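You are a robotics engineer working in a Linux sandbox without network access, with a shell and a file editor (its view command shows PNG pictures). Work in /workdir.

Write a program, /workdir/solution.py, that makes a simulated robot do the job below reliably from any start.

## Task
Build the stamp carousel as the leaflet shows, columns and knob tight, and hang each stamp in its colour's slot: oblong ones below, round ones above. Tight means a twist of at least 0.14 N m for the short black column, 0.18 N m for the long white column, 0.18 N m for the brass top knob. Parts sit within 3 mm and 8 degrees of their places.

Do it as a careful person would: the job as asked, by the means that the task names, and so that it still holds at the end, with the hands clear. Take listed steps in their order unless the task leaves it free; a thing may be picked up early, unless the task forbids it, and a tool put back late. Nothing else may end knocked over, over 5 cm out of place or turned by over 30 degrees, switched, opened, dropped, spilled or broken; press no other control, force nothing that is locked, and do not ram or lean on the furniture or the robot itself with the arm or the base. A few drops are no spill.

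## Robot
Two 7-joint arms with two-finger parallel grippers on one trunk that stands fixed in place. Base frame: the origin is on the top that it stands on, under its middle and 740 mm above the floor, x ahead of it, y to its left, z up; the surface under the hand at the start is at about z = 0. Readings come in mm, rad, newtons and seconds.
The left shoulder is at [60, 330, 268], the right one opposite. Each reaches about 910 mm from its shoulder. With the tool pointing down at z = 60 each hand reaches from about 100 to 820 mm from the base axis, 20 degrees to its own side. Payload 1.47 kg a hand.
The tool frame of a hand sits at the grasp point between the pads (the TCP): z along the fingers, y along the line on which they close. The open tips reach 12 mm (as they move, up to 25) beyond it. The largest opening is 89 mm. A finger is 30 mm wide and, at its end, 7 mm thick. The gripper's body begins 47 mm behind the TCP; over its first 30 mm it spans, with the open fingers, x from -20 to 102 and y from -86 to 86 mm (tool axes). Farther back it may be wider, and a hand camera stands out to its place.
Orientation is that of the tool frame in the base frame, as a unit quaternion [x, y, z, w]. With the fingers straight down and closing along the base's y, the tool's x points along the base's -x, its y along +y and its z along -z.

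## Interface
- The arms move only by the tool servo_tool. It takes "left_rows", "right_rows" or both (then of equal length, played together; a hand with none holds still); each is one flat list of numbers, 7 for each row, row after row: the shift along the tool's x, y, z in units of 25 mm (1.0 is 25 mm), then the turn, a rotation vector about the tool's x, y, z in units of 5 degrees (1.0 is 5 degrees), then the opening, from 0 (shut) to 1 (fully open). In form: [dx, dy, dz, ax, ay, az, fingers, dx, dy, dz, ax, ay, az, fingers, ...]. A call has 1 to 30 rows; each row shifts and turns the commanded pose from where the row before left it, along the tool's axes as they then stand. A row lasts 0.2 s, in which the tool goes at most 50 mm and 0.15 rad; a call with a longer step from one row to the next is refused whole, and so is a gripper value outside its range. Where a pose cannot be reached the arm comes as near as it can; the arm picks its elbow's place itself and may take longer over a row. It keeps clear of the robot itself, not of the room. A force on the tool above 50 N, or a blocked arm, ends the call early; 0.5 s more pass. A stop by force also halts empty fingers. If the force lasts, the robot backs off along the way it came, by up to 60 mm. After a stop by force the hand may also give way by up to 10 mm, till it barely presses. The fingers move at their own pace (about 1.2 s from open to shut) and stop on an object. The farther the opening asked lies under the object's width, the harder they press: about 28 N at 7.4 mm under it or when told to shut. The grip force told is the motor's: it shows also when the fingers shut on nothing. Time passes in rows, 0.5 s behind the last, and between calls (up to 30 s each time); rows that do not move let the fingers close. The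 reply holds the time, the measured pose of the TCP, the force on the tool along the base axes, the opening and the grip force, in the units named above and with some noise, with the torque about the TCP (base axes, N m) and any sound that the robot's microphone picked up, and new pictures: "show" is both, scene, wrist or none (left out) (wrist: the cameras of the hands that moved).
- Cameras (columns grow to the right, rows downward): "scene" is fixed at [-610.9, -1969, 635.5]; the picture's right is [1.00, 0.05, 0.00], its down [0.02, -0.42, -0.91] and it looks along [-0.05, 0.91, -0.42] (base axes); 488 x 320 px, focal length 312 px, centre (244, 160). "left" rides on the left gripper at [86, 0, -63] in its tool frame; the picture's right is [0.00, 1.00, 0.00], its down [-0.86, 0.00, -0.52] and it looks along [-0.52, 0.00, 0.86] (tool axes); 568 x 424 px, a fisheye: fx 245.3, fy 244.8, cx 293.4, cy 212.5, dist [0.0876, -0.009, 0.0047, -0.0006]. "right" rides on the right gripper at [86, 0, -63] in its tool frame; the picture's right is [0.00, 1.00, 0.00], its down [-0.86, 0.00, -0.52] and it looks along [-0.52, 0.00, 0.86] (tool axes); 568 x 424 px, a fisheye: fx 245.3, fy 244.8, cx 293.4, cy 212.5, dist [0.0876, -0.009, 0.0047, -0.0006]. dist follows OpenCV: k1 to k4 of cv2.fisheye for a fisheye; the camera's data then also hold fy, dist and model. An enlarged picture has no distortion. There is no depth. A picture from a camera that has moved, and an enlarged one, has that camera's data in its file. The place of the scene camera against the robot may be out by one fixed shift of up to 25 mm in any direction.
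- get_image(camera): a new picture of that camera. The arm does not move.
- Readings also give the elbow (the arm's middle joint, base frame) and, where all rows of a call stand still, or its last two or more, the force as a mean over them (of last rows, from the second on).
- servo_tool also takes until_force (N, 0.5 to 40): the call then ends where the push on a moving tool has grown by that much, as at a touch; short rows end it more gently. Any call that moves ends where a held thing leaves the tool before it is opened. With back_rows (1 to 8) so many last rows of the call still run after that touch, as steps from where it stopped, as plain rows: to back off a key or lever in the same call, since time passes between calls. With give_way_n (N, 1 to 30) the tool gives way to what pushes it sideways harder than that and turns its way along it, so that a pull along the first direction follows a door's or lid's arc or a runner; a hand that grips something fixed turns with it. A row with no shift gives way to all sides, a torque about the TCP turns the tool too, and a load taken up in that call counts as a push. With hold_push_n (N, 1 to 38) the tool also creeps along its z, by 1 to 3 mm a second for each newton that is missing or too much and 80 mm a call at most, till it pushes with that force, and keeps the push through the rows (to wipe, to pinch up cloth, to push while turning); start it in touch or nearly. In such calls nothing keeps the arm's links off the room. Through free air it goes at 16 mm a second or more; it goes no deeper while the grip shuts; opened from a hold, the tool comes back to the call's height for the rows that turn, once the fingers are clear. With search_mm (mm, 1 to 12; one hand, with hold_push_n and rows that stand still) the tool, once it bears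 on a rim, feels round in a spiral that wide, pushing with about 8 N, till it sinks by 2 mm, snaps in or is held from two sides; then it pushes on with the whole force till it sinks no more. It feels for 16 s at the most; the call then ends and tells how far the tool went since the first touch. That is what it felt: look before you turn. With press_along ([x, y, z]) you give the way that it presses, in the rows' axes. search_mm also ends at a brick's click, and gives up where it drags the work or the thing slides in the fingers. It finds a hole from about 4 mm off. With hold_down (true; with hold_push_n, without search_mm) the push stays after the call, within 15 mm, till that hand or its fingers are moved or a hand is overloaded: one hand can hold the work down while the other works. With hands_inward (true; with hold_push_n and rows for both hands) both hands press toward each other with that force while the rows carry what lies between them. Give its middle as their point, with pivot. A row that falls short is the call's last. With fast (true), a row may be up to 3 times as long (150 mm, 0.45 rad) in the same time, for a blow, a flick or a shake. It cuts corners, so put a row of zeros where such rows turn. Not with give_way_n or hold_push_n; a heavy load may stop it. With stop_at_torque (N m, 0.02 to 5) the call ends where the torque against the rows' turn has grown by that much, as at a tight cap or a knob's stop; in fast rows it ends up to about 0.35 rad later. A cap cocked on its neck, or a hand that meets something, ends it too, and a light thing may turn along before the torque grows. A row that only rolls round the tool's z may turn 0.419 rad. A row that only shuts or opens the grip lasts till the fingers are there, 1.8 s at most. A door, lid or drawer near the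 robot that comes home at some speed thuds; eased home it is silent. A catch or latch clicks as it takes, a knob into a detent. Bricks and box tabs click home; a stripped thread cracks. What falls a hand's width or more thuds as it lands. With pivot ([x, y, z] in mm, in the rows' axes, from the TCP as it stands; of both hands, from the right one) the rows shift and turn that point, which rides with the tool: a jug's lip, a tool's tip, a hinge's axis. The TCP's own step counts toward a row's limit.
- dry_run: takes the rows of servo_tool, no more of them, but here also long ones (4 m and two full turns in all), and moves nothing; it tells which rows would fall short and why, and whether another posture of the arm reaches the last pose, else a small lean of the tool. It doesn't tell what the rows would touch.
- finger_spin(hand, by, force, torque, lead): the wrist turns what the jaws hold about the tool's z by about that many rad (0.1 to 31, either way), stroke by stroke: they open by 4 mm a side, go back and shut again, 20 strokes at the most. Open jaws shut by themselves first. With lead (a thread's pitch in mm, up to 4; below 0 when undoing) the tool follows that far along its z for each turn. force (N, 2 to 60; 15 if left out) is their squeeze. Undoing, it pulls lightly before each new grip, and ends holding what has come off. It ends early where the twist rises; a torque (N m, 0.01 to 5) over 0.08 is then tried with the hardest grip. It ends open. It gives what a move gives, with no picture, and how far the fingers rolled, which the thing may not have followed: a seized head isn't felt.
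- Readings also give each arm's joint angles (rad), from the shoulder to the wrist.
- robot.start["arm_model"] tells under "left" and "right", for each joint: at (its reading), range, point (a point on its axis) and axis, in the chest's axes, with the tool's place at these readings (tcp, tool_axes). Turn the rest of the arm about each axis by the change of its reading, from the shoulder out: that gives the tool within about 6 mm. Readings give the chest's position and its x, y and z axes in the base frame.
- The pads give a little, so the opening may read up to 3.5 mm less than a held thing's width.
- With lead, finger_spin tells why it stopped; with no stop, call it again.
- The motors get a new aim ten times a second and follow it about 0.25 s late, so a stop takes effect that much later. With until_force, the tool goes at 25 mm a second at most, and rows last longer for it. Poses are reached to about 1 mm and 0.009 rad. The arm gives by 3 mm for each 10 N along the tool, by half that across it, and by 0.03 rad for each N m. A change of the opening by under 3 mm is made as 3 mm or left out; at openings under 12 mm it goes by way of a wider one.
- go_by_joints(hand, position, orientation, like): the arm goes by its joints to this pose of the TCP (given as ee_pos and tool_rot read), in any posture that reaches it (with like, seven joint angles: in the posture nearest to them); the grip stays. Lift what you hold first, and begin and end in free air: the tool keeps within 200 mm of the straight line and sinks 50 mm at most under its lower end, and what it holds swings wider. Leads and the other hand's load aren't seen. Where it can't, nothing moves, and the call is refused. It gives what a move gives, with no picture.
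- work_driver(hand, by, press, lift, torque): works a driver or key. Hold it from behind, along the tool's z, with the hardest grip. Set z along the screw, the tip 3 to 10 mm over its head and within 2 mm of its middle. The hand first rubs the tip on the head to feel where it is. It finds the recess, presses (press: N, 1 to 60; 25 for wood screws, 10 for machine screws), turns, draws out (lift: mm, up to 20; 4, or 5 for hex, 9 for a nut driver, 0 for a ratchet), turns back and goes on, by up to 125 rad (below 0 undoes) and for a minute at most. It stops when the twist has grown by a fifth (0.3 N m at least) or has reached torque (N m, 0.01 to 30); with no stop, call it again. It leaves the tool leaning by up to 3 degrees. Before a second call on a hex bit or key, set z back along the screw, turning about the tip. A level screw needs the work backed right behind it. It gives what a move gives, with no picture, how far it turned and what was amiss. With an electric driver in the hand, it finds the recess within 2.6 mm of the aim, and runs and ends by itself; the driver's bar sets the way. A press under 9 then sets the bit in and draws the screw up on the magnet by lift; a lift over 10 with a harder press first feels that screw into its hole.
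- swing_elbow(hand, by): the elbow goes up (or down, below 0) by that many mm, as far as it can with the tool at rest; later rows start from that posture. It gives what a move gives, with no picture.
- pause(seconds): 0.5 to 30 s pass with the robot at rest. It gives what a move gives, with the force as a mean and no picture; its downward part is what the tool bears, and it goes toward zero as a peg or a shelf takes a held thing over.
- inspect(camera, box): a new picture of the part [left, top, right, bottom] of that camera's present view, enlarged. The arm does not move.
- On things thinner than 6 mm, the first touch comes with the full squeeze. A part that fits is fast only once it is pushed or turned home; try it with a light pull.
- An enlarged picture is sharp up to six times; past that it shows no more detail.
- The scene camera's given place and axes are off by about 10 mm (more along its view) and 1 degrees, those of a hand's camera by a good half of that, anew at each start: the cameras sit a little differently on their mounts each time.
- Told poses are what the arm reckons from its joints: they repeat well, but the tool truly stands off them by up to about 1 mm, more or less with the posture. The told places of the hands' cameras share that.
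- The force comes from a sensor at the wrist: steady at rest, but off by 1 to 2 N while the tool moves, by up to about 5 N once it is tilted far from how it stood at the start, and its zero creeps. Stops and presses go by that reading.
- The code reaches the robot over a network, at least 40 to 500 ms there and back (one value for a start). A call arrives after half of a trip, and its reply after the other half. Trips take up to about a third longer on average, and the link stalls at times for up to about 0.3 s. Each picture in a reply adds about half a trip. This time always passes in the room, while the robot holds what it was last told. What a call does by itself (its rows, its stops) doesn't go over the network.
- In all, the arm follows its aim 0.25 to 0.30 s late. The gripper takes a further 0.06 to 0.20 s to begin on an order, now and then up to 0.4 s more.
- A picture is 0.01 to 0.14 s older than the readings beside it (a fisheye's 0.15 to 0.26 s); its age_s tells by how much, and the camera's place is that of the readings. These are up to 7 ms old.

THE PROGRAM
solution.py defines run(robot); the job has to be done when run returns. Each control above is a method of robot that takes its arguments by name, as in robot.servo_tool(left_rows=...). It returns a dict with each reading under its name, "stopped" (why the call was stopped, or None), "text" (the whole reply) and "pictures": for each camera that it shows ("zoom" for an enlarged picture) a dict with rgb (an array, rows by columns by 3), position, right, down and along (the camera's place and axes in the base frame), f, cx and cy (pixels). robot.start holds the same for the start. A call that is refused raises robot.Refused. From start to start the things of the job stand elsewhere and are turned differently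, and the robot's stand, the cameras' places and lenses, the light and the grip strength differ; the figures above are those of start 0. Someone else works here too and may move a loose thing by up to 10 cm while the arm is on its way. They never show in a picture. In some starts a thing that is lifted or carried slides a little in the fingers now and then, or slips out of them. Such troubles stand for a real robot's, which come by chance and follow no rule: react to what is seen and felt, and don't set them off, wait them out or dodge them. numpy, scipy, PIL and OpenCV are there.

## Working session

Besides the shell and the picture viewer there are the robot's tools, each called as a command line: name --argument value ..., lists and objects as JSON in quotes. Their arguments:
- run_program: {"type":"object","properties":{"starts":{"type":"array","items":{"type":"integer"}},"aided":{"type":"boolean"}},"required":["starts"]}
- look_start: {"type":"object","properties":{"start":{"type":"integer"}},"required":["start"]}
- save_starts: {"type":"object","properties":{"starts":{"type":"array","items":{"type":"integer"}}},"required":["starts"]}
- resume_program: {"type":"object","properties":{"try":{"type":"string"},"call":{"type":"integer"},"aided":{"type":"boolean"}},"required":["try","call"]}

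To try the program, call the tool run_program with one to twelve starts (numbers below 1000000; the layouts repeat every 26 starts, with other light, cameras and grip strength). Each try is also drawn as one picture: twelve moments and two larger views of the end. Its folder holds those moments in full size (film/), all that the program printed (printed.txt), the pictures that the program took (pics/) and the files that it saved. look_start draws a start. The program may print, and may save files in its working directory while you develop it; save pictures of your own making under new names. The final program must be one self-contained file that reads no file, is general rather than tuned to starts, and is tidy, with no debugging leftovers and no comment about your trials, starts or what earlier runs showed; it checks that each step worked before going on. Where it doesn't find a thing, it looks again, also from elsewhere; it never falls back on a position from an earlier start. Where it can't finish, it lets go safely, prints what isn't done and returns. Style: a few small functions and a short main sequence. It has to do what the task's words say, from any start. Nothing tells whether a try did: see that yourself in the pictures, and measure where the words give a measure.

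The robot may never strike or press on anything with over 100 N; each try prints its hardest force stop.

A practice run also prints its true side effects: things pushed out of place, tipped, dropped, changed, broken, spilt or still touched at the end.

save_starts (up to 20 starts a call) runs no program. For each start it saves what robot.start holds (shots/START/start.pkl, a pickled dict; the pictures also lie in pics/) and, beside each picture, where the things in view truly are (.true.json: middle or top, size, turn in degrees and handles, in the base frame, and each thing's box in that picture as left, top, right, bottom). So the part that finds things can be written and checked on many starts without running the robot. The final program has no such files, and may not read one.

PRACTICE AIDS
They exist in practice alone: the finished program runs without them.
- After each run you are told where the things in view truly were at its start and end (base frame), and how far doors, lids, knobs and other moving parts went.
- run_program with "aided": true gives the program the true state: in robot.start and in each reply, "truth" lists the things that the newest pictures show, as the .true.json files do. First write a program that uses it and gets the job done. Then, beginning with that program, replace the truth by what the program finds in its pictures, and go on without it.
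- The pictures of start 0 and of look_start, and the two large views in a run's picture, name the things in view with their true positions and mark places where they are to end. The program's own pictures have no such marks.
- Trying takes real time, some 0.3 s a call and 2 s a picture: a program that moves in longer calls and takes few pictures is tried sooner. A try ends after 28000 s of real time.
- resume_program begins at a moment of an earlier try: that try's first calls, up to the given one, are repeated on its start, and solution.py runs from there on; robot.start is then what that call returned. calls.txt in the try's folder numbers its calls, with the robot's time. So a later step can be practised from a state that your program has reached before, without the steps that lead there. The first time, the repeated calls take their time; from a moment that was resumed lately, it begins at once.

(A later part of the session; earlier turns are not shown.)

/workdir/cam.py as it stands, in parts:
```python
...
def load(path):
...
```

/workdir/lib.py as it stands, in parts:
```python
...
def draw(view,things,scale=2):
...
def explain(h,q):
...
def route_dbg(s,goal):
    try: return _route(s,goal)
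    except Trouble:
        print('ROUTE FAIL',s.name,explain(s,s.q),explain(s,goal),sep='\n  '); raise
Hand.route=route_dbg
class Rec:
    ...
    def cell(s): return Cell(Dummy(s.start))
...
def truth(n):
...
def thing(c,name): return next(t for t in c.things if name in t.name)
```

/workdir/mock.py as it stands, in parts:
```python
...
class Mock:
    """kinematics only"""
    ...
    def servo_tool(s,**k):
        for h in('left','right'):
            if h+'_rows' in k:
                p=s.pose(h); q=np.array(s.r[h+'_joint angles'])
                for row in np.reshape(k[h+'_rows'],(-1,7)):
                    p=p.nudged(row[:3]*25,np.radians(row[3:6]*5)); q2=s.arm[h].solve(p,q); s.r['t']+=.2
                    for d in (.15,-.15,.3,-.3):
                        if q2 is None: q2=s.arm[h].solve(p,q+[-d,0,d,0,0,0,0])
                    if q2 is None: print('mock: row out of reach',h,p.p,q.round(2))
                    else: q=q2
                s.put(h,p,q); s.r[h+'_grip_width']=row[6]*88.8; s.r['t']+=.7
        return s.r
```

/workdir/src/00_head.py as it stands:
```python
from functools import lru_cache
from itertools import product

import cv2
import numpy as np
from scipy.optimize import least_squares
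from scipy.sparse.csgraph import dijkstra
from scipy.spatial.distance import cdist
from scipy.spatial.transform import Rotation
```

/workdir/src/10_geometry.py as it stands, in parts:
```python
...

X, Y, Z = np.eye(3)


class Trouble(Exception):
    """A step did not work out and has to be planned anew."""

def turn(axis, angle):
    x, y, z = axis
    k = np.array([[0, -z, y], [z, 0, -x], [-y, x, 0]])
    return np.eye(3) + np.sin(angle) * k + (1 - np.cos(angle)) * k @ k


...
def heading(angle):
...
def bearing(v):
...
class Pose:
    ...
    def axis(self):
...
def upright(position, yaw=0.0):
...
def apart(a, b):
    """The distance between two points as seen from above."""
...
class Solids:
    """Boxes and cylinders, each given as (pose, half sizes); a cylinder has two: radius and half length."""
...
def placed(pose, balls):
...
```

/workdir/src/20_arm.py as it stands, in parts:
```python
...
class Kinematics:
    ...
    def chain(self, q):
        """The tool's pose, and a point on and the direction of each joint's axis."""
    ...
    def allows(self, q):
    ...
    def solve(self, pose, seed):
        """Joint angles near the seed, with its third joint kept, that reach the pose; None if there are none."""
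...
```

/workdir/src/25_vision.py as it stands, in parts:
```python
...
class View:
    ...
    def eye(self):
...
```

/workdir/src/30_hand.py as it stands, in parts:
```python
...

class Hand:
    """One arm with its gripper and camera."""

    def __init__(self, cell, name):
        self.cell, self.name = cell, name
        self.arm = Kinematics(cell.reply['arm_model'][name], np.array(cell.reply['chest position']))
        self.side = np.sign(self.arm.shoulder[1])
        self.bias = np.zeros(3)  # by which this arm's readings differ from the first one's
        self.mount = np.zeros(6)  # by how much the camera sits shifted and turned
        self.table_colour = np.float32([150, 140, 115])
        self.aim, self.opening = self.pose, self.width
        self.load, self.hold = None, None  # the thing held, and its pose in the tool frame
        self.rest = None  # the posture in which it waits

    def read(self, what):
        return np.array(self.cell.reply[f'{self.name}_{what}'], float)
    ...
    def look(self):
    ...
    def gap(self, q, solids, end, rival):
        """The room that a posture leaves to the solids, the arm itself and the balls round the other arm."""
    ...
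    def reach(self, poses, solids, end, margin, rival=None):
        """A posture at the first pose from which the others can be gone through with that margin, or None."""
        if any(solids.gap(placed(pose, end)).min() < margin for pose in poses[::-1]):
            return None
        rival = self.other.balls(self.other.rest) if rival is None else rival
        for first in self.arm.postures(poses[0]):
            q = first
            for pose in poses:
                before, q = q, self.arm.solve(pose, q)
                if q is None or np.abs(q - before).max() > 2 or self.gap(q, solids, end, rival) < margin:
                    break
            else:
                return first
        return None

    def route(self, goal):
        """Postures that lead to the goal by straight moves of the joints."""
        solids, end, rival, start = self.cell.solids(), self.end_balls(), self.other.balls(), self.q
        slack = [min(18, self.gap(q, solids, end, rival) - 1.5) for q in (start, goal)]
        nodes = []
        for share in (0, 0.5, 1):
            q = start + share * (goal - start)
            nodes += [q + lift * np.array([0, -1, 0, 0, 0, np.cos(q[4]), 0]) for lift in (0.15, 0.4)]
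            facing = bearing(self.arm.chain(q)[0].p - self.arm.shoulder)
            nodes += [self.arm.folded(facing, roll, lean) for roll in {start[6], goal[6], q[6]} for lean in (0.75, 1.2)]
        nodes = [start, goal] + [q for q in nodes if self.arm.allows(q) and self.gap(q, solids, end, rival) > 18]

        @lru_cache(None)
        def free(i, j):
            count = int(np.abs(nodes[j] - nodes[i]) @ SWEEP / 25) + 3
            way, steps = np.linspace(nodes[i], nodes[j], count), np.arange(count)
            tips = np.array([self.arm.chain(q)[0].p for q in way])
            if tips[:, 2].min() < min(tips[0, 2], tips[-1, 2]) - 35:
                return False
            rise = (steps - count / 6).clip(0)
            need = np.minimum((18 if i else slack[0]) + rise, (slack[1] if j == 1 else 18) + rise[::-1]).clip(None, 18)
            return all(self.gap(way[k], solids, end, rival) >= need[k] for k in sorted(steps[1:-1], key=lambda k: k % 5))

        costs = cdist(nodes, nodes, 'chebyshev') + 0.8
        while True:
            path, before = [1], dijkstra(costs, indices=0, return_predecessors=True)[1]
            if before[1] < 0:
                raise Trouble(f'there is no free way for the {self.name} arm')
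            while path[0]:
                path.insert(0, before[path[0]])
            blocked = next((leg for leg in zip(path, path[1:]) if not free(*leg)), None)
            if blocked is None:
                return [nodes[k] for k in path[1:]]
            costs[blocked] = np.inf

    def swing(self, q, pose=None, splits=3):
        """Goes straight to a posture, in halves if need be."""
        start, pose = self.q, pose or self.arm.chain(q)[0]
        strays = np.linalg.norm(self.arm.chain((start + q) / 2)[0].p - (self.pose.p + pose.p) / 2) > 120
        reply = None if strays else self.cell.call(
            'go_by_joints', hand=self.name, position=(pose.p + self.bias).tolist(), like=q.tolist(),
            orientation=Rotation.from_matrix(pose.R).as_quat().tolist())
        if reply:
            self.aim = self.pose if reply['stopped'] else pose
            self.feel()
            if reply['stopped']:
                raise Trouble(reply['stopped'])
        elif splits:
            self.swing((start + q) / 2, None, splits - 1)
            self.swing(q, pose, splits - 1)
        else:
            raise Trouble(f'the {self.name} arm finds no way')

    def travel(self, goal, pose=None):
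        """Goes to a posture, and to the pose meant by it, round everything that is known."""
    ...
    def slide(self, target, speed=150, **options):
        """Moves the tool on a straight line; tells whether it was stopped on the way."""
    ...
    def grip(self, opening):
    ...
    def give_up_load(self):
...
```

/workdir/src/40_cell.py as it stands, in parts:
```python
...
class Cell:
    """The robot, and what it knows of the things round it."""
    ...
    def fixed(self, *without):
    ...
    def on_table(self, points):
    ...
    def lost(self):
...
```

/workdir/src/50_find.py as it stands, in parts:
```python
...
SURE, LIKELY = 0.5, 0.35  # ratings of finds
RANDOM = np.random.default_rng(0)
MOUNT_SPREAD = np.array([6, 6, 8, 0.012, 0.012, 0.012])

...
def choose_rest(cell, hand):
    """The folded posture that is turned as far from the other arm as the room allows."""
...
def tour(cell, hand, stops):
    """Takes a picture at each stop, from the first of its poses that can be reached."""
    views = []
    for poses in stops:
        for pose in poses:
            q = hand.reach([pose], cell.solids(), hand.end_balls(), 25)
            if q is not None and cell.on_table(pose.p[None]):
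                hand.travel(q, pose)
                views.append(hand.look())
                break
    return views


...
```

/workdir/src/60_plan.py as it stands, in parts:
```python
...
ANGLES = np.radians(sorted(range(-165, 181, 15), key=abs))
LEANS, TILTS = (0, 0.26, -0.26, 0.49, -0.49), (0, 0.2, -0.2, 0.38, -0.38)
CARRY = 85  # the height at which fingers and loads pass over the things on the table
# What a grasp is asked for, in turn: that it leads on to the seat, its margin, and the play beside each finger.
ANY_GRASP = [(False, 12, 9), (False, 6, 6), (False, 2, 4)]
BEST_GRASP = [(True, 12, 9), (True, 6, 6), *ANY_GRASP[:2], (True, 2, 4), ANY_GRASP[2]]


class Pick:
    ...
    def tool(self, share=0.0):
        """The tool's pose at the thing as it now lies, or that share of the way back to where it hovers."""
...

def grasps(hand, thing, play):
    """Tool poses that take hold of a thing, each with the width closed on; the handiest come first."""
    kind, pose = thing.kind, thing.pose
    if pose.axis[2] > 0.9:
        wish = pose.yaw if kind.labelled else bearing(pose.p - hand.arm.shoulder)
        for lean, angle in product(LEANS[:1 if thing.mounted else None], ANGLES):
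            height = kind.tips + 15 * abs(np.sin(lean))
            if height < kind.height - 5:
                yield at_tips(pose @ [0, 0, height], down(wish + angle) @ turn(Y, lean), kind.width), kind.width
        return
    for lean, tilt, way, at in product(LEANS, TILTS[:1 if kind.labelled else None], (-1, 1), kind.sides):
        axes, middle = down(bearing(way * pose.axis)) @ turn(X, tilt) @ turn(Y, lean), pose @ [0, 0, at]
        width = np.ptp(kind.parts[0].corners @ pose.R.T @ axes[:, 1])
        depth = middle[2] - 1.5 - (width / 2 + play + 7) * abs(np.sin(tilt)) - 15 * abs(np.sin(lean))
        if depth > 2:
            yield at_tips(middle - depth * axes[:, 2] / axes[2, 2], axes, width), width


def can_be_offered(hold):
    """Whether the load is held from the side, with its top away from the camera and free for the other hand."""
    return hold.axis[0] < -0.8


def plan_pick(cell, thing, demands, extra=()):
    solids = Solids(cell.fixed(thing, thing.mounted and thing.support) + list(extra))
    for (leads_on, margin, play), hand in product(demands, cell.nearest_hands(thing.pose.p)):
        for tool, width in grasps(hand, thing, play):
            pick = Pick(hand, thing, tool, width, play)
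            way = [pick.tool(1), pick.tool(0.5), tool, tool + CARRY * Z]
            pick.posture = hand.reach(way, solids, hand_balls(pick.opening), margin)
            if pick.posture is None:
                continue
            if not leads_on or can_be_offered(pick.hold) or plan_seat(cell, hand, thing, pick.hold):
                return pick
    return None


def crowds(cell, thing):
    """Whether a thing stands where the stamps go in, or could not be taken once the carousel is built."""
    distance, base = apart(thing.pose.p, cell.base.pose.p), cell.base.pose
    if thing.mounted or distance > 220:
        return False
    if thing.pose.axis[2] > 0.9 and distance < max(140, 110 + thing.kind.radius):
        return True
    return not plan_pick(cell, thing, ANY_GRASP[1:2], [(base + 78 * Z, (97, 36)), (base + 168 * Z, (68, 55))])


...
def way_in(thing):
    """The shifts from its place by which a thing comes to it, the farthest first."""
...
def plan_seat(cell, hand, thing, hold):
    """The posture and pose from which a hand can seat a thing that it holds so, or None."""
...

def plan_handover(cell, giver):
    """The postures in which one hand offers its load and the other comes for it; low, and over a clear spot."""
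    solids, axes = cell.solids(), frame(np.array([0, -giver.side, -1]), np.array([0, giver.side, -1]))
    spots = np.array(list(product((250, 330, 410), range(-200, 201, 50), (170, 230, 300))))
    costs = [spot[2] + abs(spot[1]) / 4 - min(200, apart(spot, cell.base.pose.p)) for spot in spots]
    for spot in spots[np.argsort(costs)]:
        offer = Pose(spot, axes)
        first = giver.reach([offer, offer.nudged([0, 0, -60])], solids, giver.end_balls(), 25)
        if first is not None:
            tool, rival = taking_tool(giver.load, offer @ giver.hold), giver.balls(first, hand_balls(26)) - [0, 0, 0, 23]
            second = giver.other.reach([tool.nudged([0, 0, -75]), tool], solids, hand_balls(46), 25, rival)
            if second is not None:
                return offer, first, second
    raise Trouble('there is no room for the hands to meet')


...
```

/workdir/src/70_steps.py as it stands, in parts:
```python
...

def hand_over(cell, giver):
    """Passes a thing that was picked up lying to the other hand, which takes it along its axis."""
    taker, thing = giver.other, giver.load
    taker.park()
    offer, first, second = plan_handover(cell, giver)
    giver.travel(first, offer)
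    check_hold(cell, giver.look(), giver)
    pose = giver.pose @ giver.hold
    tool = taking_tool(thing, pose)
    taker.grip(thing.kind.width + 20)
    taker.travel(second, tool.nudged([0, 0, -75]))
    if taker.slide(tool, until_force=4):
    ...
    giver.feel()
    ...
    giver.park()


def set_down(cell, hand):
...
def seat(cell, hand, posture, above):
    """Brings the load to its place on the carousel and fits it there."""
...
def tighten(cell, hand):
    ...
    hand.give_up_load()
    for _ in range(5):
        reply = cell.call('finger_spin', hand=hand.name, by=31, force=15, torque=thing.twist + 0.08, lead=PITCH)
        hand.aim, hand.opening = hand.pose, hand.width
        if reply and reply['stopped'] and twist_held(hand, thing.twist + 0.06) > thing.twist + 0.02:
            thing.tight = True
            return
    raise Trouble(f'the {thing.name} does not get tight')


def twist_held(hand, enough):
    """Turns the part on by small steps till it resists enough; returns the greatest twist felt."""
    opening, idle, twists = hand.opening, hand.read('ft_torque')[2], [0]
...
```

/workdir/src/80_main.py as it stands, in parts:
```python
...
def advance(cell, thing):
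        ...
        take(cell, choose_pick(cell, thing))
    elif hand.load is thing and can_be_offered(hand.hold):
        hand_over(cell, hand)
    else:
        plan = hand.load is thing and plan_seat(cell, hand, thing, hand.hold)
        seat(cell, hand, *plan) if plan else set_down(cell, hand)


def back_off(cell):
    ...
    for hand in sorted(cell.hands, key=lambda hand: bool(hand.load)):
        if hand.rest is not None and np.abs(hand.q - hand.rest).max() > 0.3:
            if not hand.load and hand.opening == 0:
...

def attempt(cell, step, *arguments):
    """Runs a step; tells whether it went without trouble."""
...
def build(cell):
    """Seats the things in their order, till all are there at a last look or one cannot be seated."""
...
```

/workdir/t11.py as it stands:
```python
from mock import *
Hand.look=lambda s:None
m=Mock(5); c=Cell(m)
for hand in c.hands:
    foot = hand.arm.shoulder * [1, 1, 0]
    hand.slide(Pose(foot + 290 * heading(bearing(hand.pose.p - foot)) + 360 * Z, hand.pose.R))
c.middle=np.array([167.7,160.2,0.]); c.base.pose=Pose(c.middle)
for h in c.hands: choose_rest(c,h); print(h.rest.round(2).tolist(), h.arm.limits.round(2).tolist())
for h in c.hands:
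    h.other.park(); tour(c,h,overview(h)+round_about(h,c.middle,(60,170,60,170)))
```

View /workdir/v/a.png

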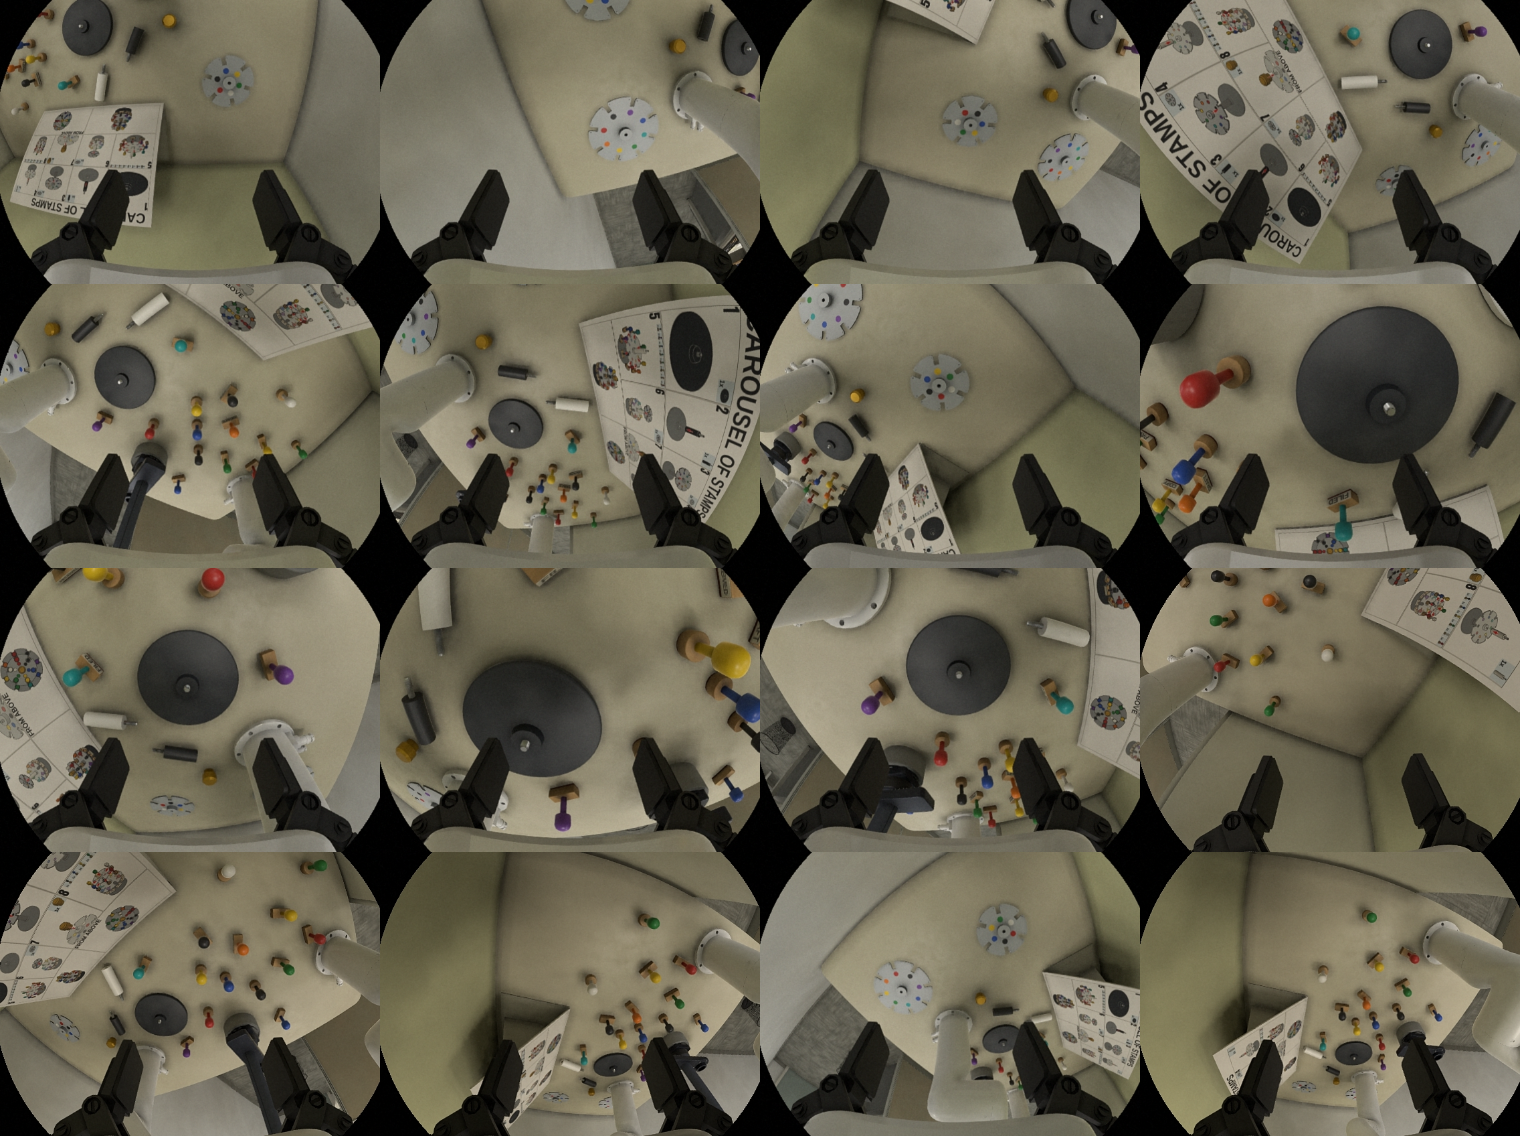

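```bash
cd /workdir && python3 t11.py 2>&1 | cut -c1-250 | head -6
python3 - <<'E'
def sub(f,a,b):
    s=open(f).read(); assert s.count(a)==1,(f,a,s.count(a)); open(f,'w').write(s.replace(a,b))
s=open('src/30_hand.py').read()
a=s.index("        costs = cdist(nodes, nodes, 'chebyshev') + 0.8"); b=s.index("    def swing(")
s=s[:a]+'''        for _ in range(5):
            costs = cdist(nodes, nodes, 'chebyshev') + 0.8
            path = shortest_path(costs, free)
            if path:
                return [nodes[k] for k in path[1:]]
            tries = [nodes[k] + RANDOM.normal(0, [0.3, 0.3, 0.3, 0.3, 0.2, 0.3, 0.8]) for k in (0, 1, -1) * 15]
            nodes += [q for q in tries if usable(q)][:12]
        self.barred.append(goal)
        raise Trouble(f'there is no free way for the {self.name} arm')

'''+s[b:]
s=s.replace('''        nodes = [start, goal] + [q for q in nodes if self.arm.allows(q) and self.gap(q, solids, end, rival) > 18]

''','''
        def usable(q):
            return self.arm.allows(q) and self.arm.chain(q)[0].p[2] > 120 and self.gap(q, solids, end, rival) > 18

        nodes = [start, goal, *filter(usable, nodes)]

''')
s=s.replace('''

class Hand:''','''

def shortest_path(costs, free):
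    """The cheapest chain of nodes from node 0 to node 1 whose legs are all free, or None."""
    while True:
        path, before = [1], dijkstra(costs, indices=0, return_predecessors=True)[1]
        if before[1] < 0:
            return None
        while path[0]:
            path.insert(0, before[path[0]])
        blocked = next((leg for leg in zip(path, path[1:]) if not free(*leg)), None)
        if blocked is None:
            return path
        costs[blocked] = np.inf


class Hand:''',1)
s=s.replace('''        self.rest = None  # the posture in which it waits
''','''        self.rest = None  # the posture in which it waits
        self.barred = []  # postures that it has failed to get to
''')
s=s.replace('''            q = first
            for pose in poses:''','''            if any(np.abs(first - q).max() < 0.2 for q in self.barred):
                continue
            q = first
            for pose in poses:''')
s=s.replace('''        else:
            raise Trouble(f'the {self.name} arm finds no way')''','''        else:
            self.barred.append(q)
            raise Trouble(f'the {self.name} arm finds no way')''')
open('src/30_hand.py','w').write(s)
sub('src/50_find.py',"RANDOM = np.random.default_rng(0)\n","")
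sub('src/10_geometry.py',"X, Y, Z = np.eye(3)\n","X, Y, Z = np.eye(3)\nRANDOM = np.random.default_rng(0)\n")
sub('src/50_find.py','''            if q is not None and cell.on_table(pose.p[None]):
                hand.travel(q, pose)
                views.append(hand.look())
                break
''','''            if q is not None and cell.on_table(pose.p[None]):
                with suppress(NoWay):
                    hand.travel(q, pose)
                    views.append(hand.look())
                    break
''')
sub('src/00_head.py','from functools','from contextlib import suppress\nfrom functools')
sub('src/10_geometry.py','''def turn(axis''','''class NoWay(Trouble):
    """An arm cannot get to a posture."""


def turn(axis''')
sub('src/30_hand.py',"raise Trouble(f'there is no free way","raise NoWay(f'there is no free way")
sub('src/30_hand.py',"raise Trouble(f'the {self.name} arm finds no way","raise NoWay(f'the {self.name} arm finds no way")
sub('lib.py',"print('ROUTE FAIL',s.name,explain(s,s.q),explain(s,goal),sep='\\n  ')","os.environ.get('V') and print('ROUTE FAIL',s.name,explain(s,s.q),explain(s,goal),sep='\\n  ')")
E
cat > t12.py <<'E'
# planner mock over layouts:  t12.py [layouts...]   env SEED, V
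from mock import *
import sys,lib
BASES={0:(320,168),1:(317,112),2:(320,111),3:(317,110),4:(322,115),5:(167,160),6:(320,15),7:(320,18),8:(317,10),9:(322,110),10:(318,108),11:(275,160),12:(322,12),13:(320,-92),14:(320,10),15:(323,9),16:(322,8),17:(322,108),18:(318,164),19:(322,70),20:(320,113),21:(272,160),22:(278,56),23:(322,113),24:(320,-95),25:(320,116)}
G=lib.__dict__; Hand.look=lambda s:None; V=os.environ.get('V'); SEED=int(os.environ.get('SEED',0))
for f in('review','check_target','check_hold','check_carousel'): G[f]=lambda *a:None
def fitted(cell,hand,tool):
    for s in way_in(hand.load)[1:]+[0]: hand.slide(tool+s)
    w=hand.width; hand.load.tight=True; hand.give_up_load(); hand.grip(w+10)
G['hang']=G['screw_on']=G['slip_on']=fitted
def foc(cell,views,t): t.seated=True; return True
G['find_on_carousel']=foc; G['missing']=lambda *a:False
def close_on(s,thing,pose,width,f=Hand.close_on):
    s.cell.robot.held[s.name]=width; f(s,thing,pose,width)
Hand.close_on=close_on
def servo(s,f=Mock.servo_tool,**k):
    r=f(s,**k)
    for h in('left','right'):
        if h+'_rows' in k and k[h+'_rows'][-1]==0: r[h+'_grip_width']=s.held[h]
    return r
Mock.servo_tool=servo
LOG=[]
def logged(name,text):
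    f=G[name]
    def g(*a): LOG.append(text(*a)); V and print(LOG[-1]); return f(*a)
    G[name]=g
short=lambda t:''.join(w[:2] for w in t.name.split()[:2])
def desc(c,p):
    lean=np.degrees(np.arccos(min(1,-p.tool().axis[2]))); play=(p.opening-p.width)/2
    return f"{p.hand.name[0].upper()}{short(p.thing)}"+(f'/l{lean:.0f}' if lean>2 else '')+(f'/p{play:.0f}' if play<8 else '')
logged('take',desc); logged('set_down',lambda c,h:'DOWN'); logged('hand_over',lambda c,h:'>')
G['print']=lambda *a,**k:(LOG.append('!'+a[0][14:50]) if a and str(a[0]).startswith('Try') else __builtins__.print(*a,**k))
def found(n):
    f=sorted(glob.glob(f'/workdir/found/{n}.pkl')); return pickle.load(open(f[0],'rb')) if f else {}
def setup(n):
    rng=np.random.default_rng(100*SEED+n); m=Mock(n); m.held={}; c=Cell(m); T=truth(n); F=found(n)
    for hand in c.hands:
        foot = hand.arm.shoulder * [1, 1, 0]
        hand.slide(Pose(foot + 290 * heading(bearing(hand.pose.p - foot)) + 360 * Z, hand.pose.R))
    c.middle=np.array([*BASES[n%26],0.]); c.base.pose=Pose(c.middle)
    for h in c.hands: choose_rest(c,h)
    for t in c.things[1:]:
        if t.name in T and 'column' not in t.name and 'knob' not in t.name:
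            t.pose=upright([*T[t.name]['centre'][:2],0],np.radians(T[t.name]['yaw']-(90 if 'oblong' in t.name else 0)))
        elif t.name in F: t.pose=Pose(*F[t.name])
    def scatter(t,draw):
        while True:
            t.pose=None; p=draw(); b=placed(p,t.kind.balls)
            if Solids(c.fixed()[1:]+[(c.base.pose,(100,50))]).gap(b).min()>22 and min(apart(p.p,h.arm.shoulder) for h in c.hands)>105 and p.p[0]>c.middle[0]-300: t.pose=p; return
    for t in c.lost(): scatter(t,lambda:upright(c.middle+[rng.uniform(-230,220),rng.uniform(-50,330) if 'stamp' not in t.name else rng.uniform(-400,0),0],rng.uniform(0,7))@t.kind.rests[0])
    if SEED>=10:
        for k in rng.choice(np.arange(1,20),3,replace=False):
            t=c.things[k]; p0=t.pose.p*[1,1,0]; scatter(t,lambda:upright(p0+[*rng.uniform(-70,70,2),0],rng.uniform(0,7))@t.kind.rests[rng.integers(len(t.kind.rests))])
    return m,c
if __name__=='__main__':
  for n in map(int,sys.argv[1:] or range(26)):
    m,c=setup(n); LOG.clear(); t0=time.time()
    build(c); attempt(c,leave)
    o=[x for k,x in enumerate(LOG) if '/' in x or x[0]=='!' or x=='DOWN' or LOG[k+1:k+2]==['DOWN']]
    o=[x for k,x in enumerate(o) if x not in o[max(0,k-2):k] or x=='DOWN'][:14]
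    print(n,'OK' if all(t.seated for t in c.things) else 'FAIL '+next(t.name for t in c.things if not t.seated),m.moves,round(m.r['t']),'%.0fs'%(time.time()-t0),' '.join(o),flush=True)
E
timeout 550 python3 t12.py 2>&1 | cut -c1-260 | tail -30
```

```text
[-1.0, -0.75, 0.0, 2.3, 0.0, 1.59, 0.0] [[-3.05, 3.05], [-2.02, 2.06], [-3.05, 3.05], [-0.05, 3.16], [-3.05, 3.05], [-1.66, 3.11], [-3.05, 3.05]]
[0.2, -0.75, 0.0, 2.3, 0.0, 1.59, 0.0] [[-3.05, 3.05], [-2.02, 2.06], [-3.05, 3.05], [-0.05, 3.16], [-3.05, 3.05], [-1.66, 3.11], [-3.05, 3.05]]
ROUTE FAIL
  right
  {'q': [0.25, -0.4, 0.0, 2.23, -0.0, 1.32, 1.57], 'p': [409.0, -241.0, 300.0], 'solid': 63, 'which': (3, 7), 'self1': 233, 'self2': 297, 'rival': 358}
  {'q': [1.35, 0.35, 0.0, 2.11, 0.0, 0.68, -2.36], 'p': [168.0, 160.0, 60.0], 'solid': 38, 'which': (10, 17), 'self1': 363, 'self2': 313, 'rival': 58}
mock: row out of reach left [636.7 415.  768.4] [-0.1  0.4  0.   0.8  0.2  2.4 -2.7]
mock: row out of reach left [645.2 419.1 786.1] [-0.1  0.4  0.   0.8  0.2  2.4 -2.7]
mock: row out of reach left [653.6 423.3 803.7] [-0.1  0.4  0.   0.8  0.2  2.4 -2.7]
mock: row out of reach left [662.1 427.4 821.4] [-0.1  0.4  0.   0.8  0.2  2.4 -2.7]
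mock: row out of reach left [670.5 431.6 839. ] [-0.1  0.4  0.   0.8  0.2  2.4 -2.7]
mock: row out of reach left [679.  435.7 856.7] [-0.1  0.4  0.   0.8  0.2  2.4 -2.7]
mock: row out of reach left [687.5 439.9 874.3] [-0.1  0.4  0.   0.8  0.2  2.4 -2.7]
mock: row out of reach left [695.9 444.  892. ] [-0.1  0.4  0.   0.8  0.2  2.4 -2.7]
mock: row out of reach left [704.4 448.2 909.6] [-0.1  0.4  0.   0.8  0.2  2.4 -2.7]
mock: row out of reach left [712.8 452.3 927.3] [-0.1  0.4  0.   0.8  0.2  2.4 -2.7]
mock: row out of reach left [721.3 456.4 944.9] [-0.1  0.4  0.   0.8  0.2  2.4 -2.7]
mock: row out of reach left [729.7 460.6 962.6] [-0.1  0.4  0.   0.8  0.2  2.4 -2.7]
9 FAIL long white column 16 109 46s Lshbl/l11 Lgrro DOWN Llowh/l28 !there is no room for the hands to me DOWN !the left arm finds no way.
10 OK 87 451 9s Rshbl/l19/p6 Lteob DOWN Lgrob DOWN Lorob DOWN
11 OK 89 497 15s Lorob DOWN Lblob/l15 DOWN Lyeob DOWN Llowh/l11 Lreob/l15 Lwhro/l15 !there is no free way for the left ar Ryero/l15
12 OK 84 435 7s Rblob DOWN Lladi/l15 Rpuob/l15
13 OK 89 445 27s Rreob/l15 Rgrro/l15 Rblro/l15
mock: row out of reach right [ 520.8 -292.2  274.2] [-1.3  0.2  1.4  1.9 -0.2  1.2 -2.9]
14 OK 95 483 10s Lgrob DOWN Ryeob DOWN Lladi/l15 Rreob/l28 DOWN
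15 OK 87 444 16s Ryero DOWN Lladi/l15 !there is no free way for the left ar Llowh/l11 Rpuob/l15 Rwhro/l15 Rblro/l15
16 OK 86 443 10s Rblro DOWN Lladi/l15 Lorob/l15 Rgrob/l15 Rwhro/l15
17 OK 98 488 16s Lshbl/l11 Lteob DOWN Lwhro DOWN Lyeob/l15 Rblob/l15 Lbrkn/l15 DOWN Rblro/l15
18 OK 93 477 10s Lshbl/l15 Lorob DOWN Lpuob DOWN Llowh/l28 Rrero/l15 Ryero/l15
19 OK 99 480 15s Lblob DOWN Rblob DOWN Lbrkn/l28 DOWN Rgrro/l15 Rblro/l15
20 OK 87 447 10s Lshbl/l11 Rblro DOWN Llowh/l11 Lyeob/l15
21 OK 96 473 14s Lblob DOWN Rreob/l15 Rorob/l15 Rgrob/l28 DOWN
22 OK 89 444 9s Lladi/l15 Ryeob/l15 Rpuob/l15 Ryero/l15
23 OK 85 427 9s Llowh/l15 Rgrob/l15 Lwhro/l15
24 OK 94 461 9s Rshbl/l11 Rrero DOWN Lladi/l15 Rwhro/l15
25 OK 92 464 9s Rshbl/l11 Lgrob DOWN Rblro DOWN Rreob/l15/p6 Lorob/l15 Rteob/l15 Lbrkn/p6
```

```bash
cd /workdir && python3 - <<'E'
def sub(f,a,b):
    s=open(f).read(); assert s.count(a)==1,(f,a,s.count(a)); open(f,'w').write(s.replace(a,b))
sub('src/60_plan.py','''# What a grasp is asked for, in turn: that it leads on to the seat, its margin, and the play beside each finger.
ANY_GRASP = [(False, 12, 9), (False, 6, 6), (False, 2, 4)]
BEST_GRASP = [(True, 12, 9), (True, 6, 6), *ANY_GRASP[:2], (True, 2, 4), ANY_GRASP[2]]
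''','''# What a grasp is asked for, in turn: that it leads on to the seat, its leans, its margin and the play beside a finger.
ANY_GRASP = [(False, LEANS[:1], 12, 9), (False, LEANS[:1], 6, 6), (False, LEANS[1:], 6, 6), (False, LEANS, 2, 4)]
BEST_GRASP = [(True, LEANS[:1], 12, 9), (True, LEANS[:1], 6, 6), (True, LEANS[1:3], 6, 6), *ANY_GRASP[:3],
              (True, LEANS, 2, 4), ANY_GRASP[3]]
''')
sub('src/60_plan.py','def grasps(hand, thing, play):','def grasps(hand, thing, leans, play):')
sub('src/60_plan.py','product(LEANS[:1 if thing.mounted else None], ANGLES)','product(leans, ANGLES)')
sub('src/60_plan.py','product(LEANS, TILTS','product(leans, TILTS')
sub('src/60_plan.py','for (leads_on, margin, play), hand','for (leads_on, leans, margin, play), hand')
sub('src/60_plan.py','grasps(hand, thing, play):','grasps(hand, thing, leans, play):')
sub('src/60_plan.py','ANY_GRASP[1:2]','ANY_GRASP[1:3]')
sub('src/30_hand.py','''            facing = bearing(self.arm.chain(q)[0].p - self.arm.shoulder)
''','''            tool = self.arm.chain(q)[0]
            facing = bearing(tool.p - self.arm.shoulder)
            nodes += [self.arm.solve(tool + lift * Z, q) for lift in (60, 160)]
''')
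sub('src/30_hand.py','''            return self.arm.allows(q) and self.arm.chain(q)[0].p[2] > 120 and self.gap(q, solids, end, rival) > 18
''','''            return (q is not None and self.arm.allows(q) and self.arm.chain(q)[0].p[2] > 120
                    and self.gap(q, solids, end, rival) > 18)
''')
sub('src/80_main.py',"if hand.rest is not None and np.abs(hand.q - hand.rest).max() > 0.3:","if hand.rest is not None and hand.pose.p[2] < 340:")
sub('mock.py',"if q2 is None: print('mock: row out of reach',h,p.p,q.round(2))","if q2 is None: s.short=getattr(s,'short',0)+1; os.environ.get('V') and print('mock: row out of reach',h,p.p,q.round(2))")
sub('t12.py',"m.moves,round","getattr(m,'short',''),m.moves,round")
E
(timeout 560 python3 t12.py 0 1 2 3 4 5 6 7 8 9 10 11 12 > v/m1.txt 2>&1 &  timeout 560 python3 t12.py 13 14 15 16 17 18 19 20 21 22 23 24 25 > v/m2.txt 2>&1; wait); cat v/m1.txt v/m2.txt | cut -c1-230
```

```text
0 OK  90 453 10s Lgrob DOWN Lyero/l15/p6
1 OK 1 100 499 21s Lshbl/p6 Lorob DOWN Rrero DOWN Rpuob/l28/p6 DOWN Lbrkn/l28/p6 DOWN Rblro/l15/p6
2 OK  94 505 20s Lblob DOWN Lblro DOWN Lblro/l15/p6 !there is no free way for the left ar Rblro/l28/p6 DOWN
3 FAIL short black column  5 39 53s Lshbl/l19/p6 !there is no room for the hands to me DOWN
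4 OK  97 497 10s Rshbl/l11/p6 Lyeob DOWN Lblro DOWN Lblob DOWN Rreob DOWN Lgrob/l15/p6
5 FAIL teal oblong stamp  84 446 68s Lpuob/l15/p6 DOWN Lrero DOWN Lladi/l15/p6 Llowh/l11 Lreob/l15/p6 !there is no free way for the left ar Rreob/l28/p6 DOWN Lyeob/p6 Rgrob/l15/p6 Lteob DOWN
6 OK  82 422 8s 
7 OK  88 435 8s Llowh/l11 Rwhro/l15/p6
8 OK  87 437 10s Lladi/l15/p6 Rblob/l15/p6 Rblro/l15/p6
9 OK  96 444 13s Lshbl/l11 Lgrro DOWN Llowh/l11/p6 Lblro/p6
10 OK  92 460 9s Rshbl/l19/p6 Lteob DOWN Lgrob DOWN Lorob DOWN
11 OK  95 515 70s Lorob DOWN Rblob DOWN Lyeob DOWN Llowh/l11 Lwhro/p6 !there is no free way for the left ar Rwhro/l15/p6
12 OK  81 422 8s Rblob DOWN
13 OK  90 447 26s Rreob/l15/p6 Rgrro/l15/p6
14 OK 1 98 494 15s Lgrob DOWN Ryeob DOWN Lladi/l15/p6 Rreob/l28/p6 DOWN
15 OK  94 449 23s Ryero DOWN Lladi/l15/p6 !there is no free way for the left ar Llowh/l11 Lpuob/p6 Lwhro/p6 Rblro/l15/p6
16 OK  93 453 14s Rblro DOWN Lladi/l15/p6 Lorob/l15/p6 Rwhro/l15/p6
17 OK  94 479 15s Lshbl/l11 Lteob DOWN Lwhro DOWN Rblob/l15/p6 Lbrkn/l15/p6 DOWN
18 OK  94 471 12s Lshbl/l15/p6 Lorob DOWN Lpuob DOWN Llowh/l15/p6 Ryero/l15/p6
19 OK  105 494 12s Lblob DOWN Rblob DOWN Lbrkn/l28/p6 DOWN
20 OK  87 447 11s Lshbl/l11 Rblro DOWN Llowh/l11 Lyeob/l15/p6
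21 OK  98 475 12s Lblob DOWN Rgrob/l28/p6 DOWN
22 OK  91 437 14s Rladi/p6 Ryeob/l15/p6
23 OK  86 432 43s Llowh/l15/p6 !there is no free way for the left ar Lwhro/l15/p6
24 OK  95 461 10s Rshbl/l11 Rrero DOWN Llowh/l11 Rwhro/l15/p6
25 OK  95 468 11s Rshbl/l11 Lgrob DOWN Rblro DOWN Rreob/l15/p6 Lorob/l15/p6 Lbrkn/p6
```

```bash
cd /workdir && python3 - <<'E'
def sub(f,a,b):
    s=open(f).read(); assert s.count(a)==1,(f,a,s.count(a)); open(f,'w').write(s.replace(a,b))
sub('src/60_plan.py','return hold.axis[0] < -0.8','return hold.axis[0] < -0.8 and hold.axis[2] > -0.12')
sub('src/60_plan.py',"    raise Trouble('there is no room for the hands to meet')","    return None")
sub('src/60_plan.py','''def plan_handover(cell, giver):
    """The postures in which one hand offers its load and the other comes for it; low, and over a clear spot."""
''','''def plan_handover(cell, giver):
    """Where a hand offers its load, low and over a clear spot, and the postures of both arms for it; or None."""
    if not can_be_offered(giver.hold):
        return None
''')
sub('src/70_steps.py','def hand_over(cell, giver):','def hand_over(cell, giver, offer, first, second):')
sub('src/70_steps.py','    offer, first, second = plan_handover(cell, giver)\n','')
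sub('src/80_main.py','''    elif hand.load is thing and can_be_offered(hand.hold):
        hand_over(cell, hand)
    else:
        plan = hand.load is thing and plan_seat(cell, hand, thing, hand.hold)
        seat(cell, hand, *plan) if plan else set_down(cell, hand)
''','''    elif hand.load is thing and (plan := plan_seat(cell, hand, thing, hand.hold)):
        seat(cell, hand, *plan)
    elif hand.load is thing and (plan := plan_handover(cell, hand)):
        hand_over(cell, hand, *plan)
    else:
        set_down(cell, hand)
''')
sub('t12.py',"lambda c,h:'>'","lambda c,h,*a:'>'")
E
python3 t12.py 3 | cut -c1-200; python3 bx.py "stop=yellow oblong stamp"
```

```text
3 OK  99 467 16s Lshbl/l19/p6 DOWN Rshbl/l11 Ryero DOWN Llowh/l11/p6
```

run_program --starts '[6]'

```text
start 6: the program ran to its end; ended at 785 s after 306 calls; force stops 0; side effects: none; picture: runs/022_start6/film.png
truly, at the start (base frame, mm): large slotted disc middle [274.0, 339.0, 8.0], turned -109.0 degrees; red oblong stamp middle [385.0, -110.0, 33.0], turned -168.0 degrees; orange oblong stamp middle [426.0, -229.0, 33.0], turned -83.0 degrees; yellow oblong stamp middle [127.0, -88.0, 33.0], turned 14.0 degrees; green oblong stamp middle [368.0, -189.0, 33.0], turned 61.0 degrees; teal oblong stamp middle [469.0, -80.0, 33.0], turned -73.0 degrees; blue oblong stamp middle [314.0, -352.0, 33.0], turned -30.0 degrees; purple oblong stamp middle [195.0, -176.0, 33.0], turned -89.0 degrees; black oblong stamp middle [406.0, -313.0, 33.0], turned -95.0 degrees; small slotted disc middle [560.0, 346.0, 8.0], turned 94.0 degrees; red round stamp middle [299.0, -415.0, 33.0], turned 87.0 degrees; white round stamp middle [293.0, -296.0, 33.0], turned -9.0 degrees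; green round stamp middle [497.0, -396.0, 33.0], turned -51.0 degrees; yellow round stamp middle [425.0, -386.0, 33.0], turned 41.0 degrees; blue round stamp middle [216.0, -320.0, 33.0], turned 35.0 degrees; black round stamp middle [242.0, -135.0, 33.0], turned 56.0 degrees
truly, at the end (base frame, mm): large slotted disc middle [319.0, 13.0, 94.0], turned -133.0 degrees; red oblong stamp middle [268.0, -41.0, 79.0], turned -43.0 degrees; orange oblong stamp middle [321.0, -61.0, 79.0], turned 0.0 degrees; yellow oblong stamp middle [127.0, -88.0, 33.0], turned 14.0 degrees; green oblong stamp middle [368.0, -189.0, 33.0], turned 61.0 degrees; teal oblong stamp middle [469.0, -80.0, 33.0], turned -73.0 degrees; blue oblong stamp middle [314.0, -352.0, 33.0], turned -30.0 degrees; purple oblong stamp middle [195.0, -176.0, 33.0], turned -89.0 degrees; black oblong stamp middle [406.0, -313.0, 33.0], turned -95.0 degrees; small slotted disc middle [560.0, 346.0, 8.0], turned 94.0 degrees; red round stamp middle [299.0, -415.0, 33.0], turned 87.0 degrees; white round stamp middle [293.0, -296.0, 33.0], turned -9.0 degrees; green round stamp middle [497.0, -396.0, 33.0], turned -51.0 degrees; yellow round stamp middle [425.0, -386.0, 33.0], turned 41.0 degrees; blue round stamp middle [216.0, -320.0, 33.0], turned 35.0 degrees; black round stamp middle [242.0, -135.0, 33.0], turned 56.0 degrees
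[180] Trying again: the left arm finds no way.
[276] Trying again: the orange oblong stamp does not sit right.
```

```bash
cd /workdir && grep "^#" runs/022_start6/log.txt | grep -v "STATE\|search.*stamp" | cut -c3-130 | head -60
```

```text
search short black column [297.3 194.8  13. ] ax[ 0.5 -0.9  0. ] yaw 0 lab 0.0 0.44* 0.44 0.35 0.34 0.34 0.34 0.30 0.29 0.25 0.1
search large disc [275.  337.8  -0. ] ax[0. 0. 1.] yaw -109 lab 0.0 0.74* 0.07 0.07 0.06 0.05
search long white column [394.6 -31.1  13. ] ax[1.  0.1 0. ] yaw 0 lab 0.0 0.76* 0.53 0.22 0.18 0.18
search small disc [561.6 344.7   0. ] ax[0. 0. 1.] yaw 94 lab 0.0 0.72* 0.14 0.11 0.09 0.07
search brass knob [435.8 210.   -0. ] ax[0. 0. 1.] yaw 15 lab 0.0 0.79*
== take short black column left at [297.3 194.8  13. ] open 44 hold axis [-1.0, 0.0, 0.0] d -90
fit check_target short black column q0.80 d[ 3.  -3.9  0. ] w[ 0.   0.  -1.4] at[301.  191.2  13. ]
fit check_target short black column q0.67 d[-0.5  0.7  0. ] w[0.  0.  0.4] at[300.3 191.8  13. ]
== hand_over short black column left
fit check_hold short black column q0.80 d[-1.5  0.   3.5] w[-0.   1.5  0.6] at[ 249.8 -202.1  149.2]
== seat short black column right
fit check_hold short black column q0.67 d[-1.5 -0.6  3.6] w[-0.8  1.7  0.7] at[318.1   9.6  70.1]
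fit check_carousel base q0.56 d[-0.2  0.1  0. ] w[ 0.   0.  -1.6] at[318.8  10.6   0. ]
== check_seat short black column
fit check_carousel base q0.84 d[0.4 0.1 0. ] w[0.  0.  0.7] at[319.1  10.7   0. ]
fit find_on_carousel short black column q0.70 d[-0.7 -0.8 -2. ] w[ 0.1 -0.2  0. ] at[318.5  10.   22. ]
== take long white column right at [394.6 -31.1  13. ] open 44 hold axis [1.0, 0.0, 0.0] d -90
fit check_target long white column q0.67 d[ 0.3 -0.4  0. ] w[0.  0.  0.2] at[394.9 -31.6  13. ]
fit check_target long white column q0.57 d[-0.1  0.2  0. ] w[0.  0.  0.3] at[394.8 -31.6  13. ]
== set_down long white column right
fit check_hold long white column q0.61 d[-2.1 -0.9  2.4] w[-0. -0. -0.] at[435.2  98.   95. ]
== take red oblong stamp right at [ 386.8 -111.8    0. ] open 40 hold axis [0.0, 0.0, -1.0] d 0
fit check_target red oblong stamp q0.71 d[-0.5  0.7  0. ] w[0.  0.  2.7] at[ 386.3 -111.1    0. ]
fit check_target red oblong stamp q0.77 d[-0.3 -0.1  0. ] w[ 0.   0.  -1.1] at[ 386.  -111.2   -0. ]
== set_down red oblong stamp right
fit check_hold red oblong stamp q0.80 d[-0.5 -0.5  1.1] w[-0.2 -1.2 -0.1] at[ 292.4 -189.3   83.4]
== take large disc right at [275.  337.8  -0. ] open 49 hold axis [0.0, 0.0, -1.0] d -179
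fit check_target large disc q0.81 d[-0.6 -0.1 -0. ] w[0.  0.  0.2] at[274.3 337.8  -0. ]
fit check_target large disc q0.75 d[0.1 0.2 0. ] w[ 0.  0. -0.] at[274.4 337.9  -0. ]
== seat large disc right
fit check_hold large disc q0.78 d[ 0.1 -0.5 -0.8] w[-0.1 -0.  -0.1] at[318.9  11.  137.2]
== check_seat large disc
fit find_on_carousel large disc q0.71 d[-0.2  0.7  0. ] w[0. 0. 0.] at[319.   11.4  86. ]
== take long white column left at [436.8  98.5  13. ] open 44 hold axis [1.0, 0.0, 0.0] d -90
fit check_target long white column q0.71 d[1.4 1.2 0. ] w[-0.   0.  -0.7] at[437.9 100.   13. ]
fit check_target long white column q0.58 d[0.8 1.  0. ] w[-0.   0.  -0.9] at[438.3 101.3  13. ]
== set_down long white column left
!! Trying again: the left arm finds no way.
== back_off 
== set_down long white column left
fit check_hold long white column q0.59 d[-1.   0.4  3.6] w[-0.  -3.2 -0.2] at[284.8 236.7  96.4]
== take long white column left at [284.2 237.5  13. ] open 44 hold axis [-1.0, -0.0, -0.0] d 90
fit check_target long white column q0.73 d[ 1.  -1.7  0. ] w[ 0.  -0.   0.7] at[285.6 235.6  13. ]
fit check_target long white column q0.87 d[ 0.  -0.3  0. ] w[-0.   0.  -0.5] at[285.4 235.5  13. ]
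== hand_over long white column left
fit check_hold long white column q0.52 d[-2.3 -0.6  1. ] w[ 0.  -9.8  0.7] at[ 250.8 -206.8  147.6]
== seat long white column right
fit check_hold long white column q0.49 d[ 0.4 -0.4  1. ] w[ 0.4 -0.3  0.2] at[318.9  11.2 150.7]
fit check_carousel large disc q0.79 d[ 0.2 -0.4  0. ] w[ 0.  0. -0.] at[319.2  11.   86. ]
== check_seat long white column
fit check_carousel large disc q0.74 d[0.7 0.8 0. ] w[ 0.   0.  -4.4] at[319.8  11.8  86. ]
fit find_on_carousel long white column q0.60 d[ 1.1  0.3 -1.2] w[0.1 0.3 0. ] at[319.5  10.9 100.8]
== take red oblong stamp right at [ 294.  -189.5    0. ] open 40 hold axis [-0.0, -0.0, -1.0] d 0
fit check_target red oblong stamp q0.76 d[-0.5  0.8  0. ] w[0.  0.  0.8] at[ 293.5 -188.7    0. ]
fit check_target red oblong stamp q0.79 d[ 0.1  0.  -0. ] w[-0. -0. -1.] at[ 293.6 -188.7    0. ]
== seat red oblong stamp right
fit check_hold red oblong stamp q0.77 d[-0.6  0.3  0.1] w[-0.7 -0.8 -0.2] at[237.5 -75.   91.2]
fit check_carousel large disc q0.73 d[-1.  -1.3  0. ] w[0.  0.  0.1] at[318.8  10.5  86. ]
== check_seat red oblong stamp
fit check_carousel large disc q0.71 d[-0.2 -0.3  0. ] w[0.  0.  0.3] at[318.6  10.3  86. ]
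```

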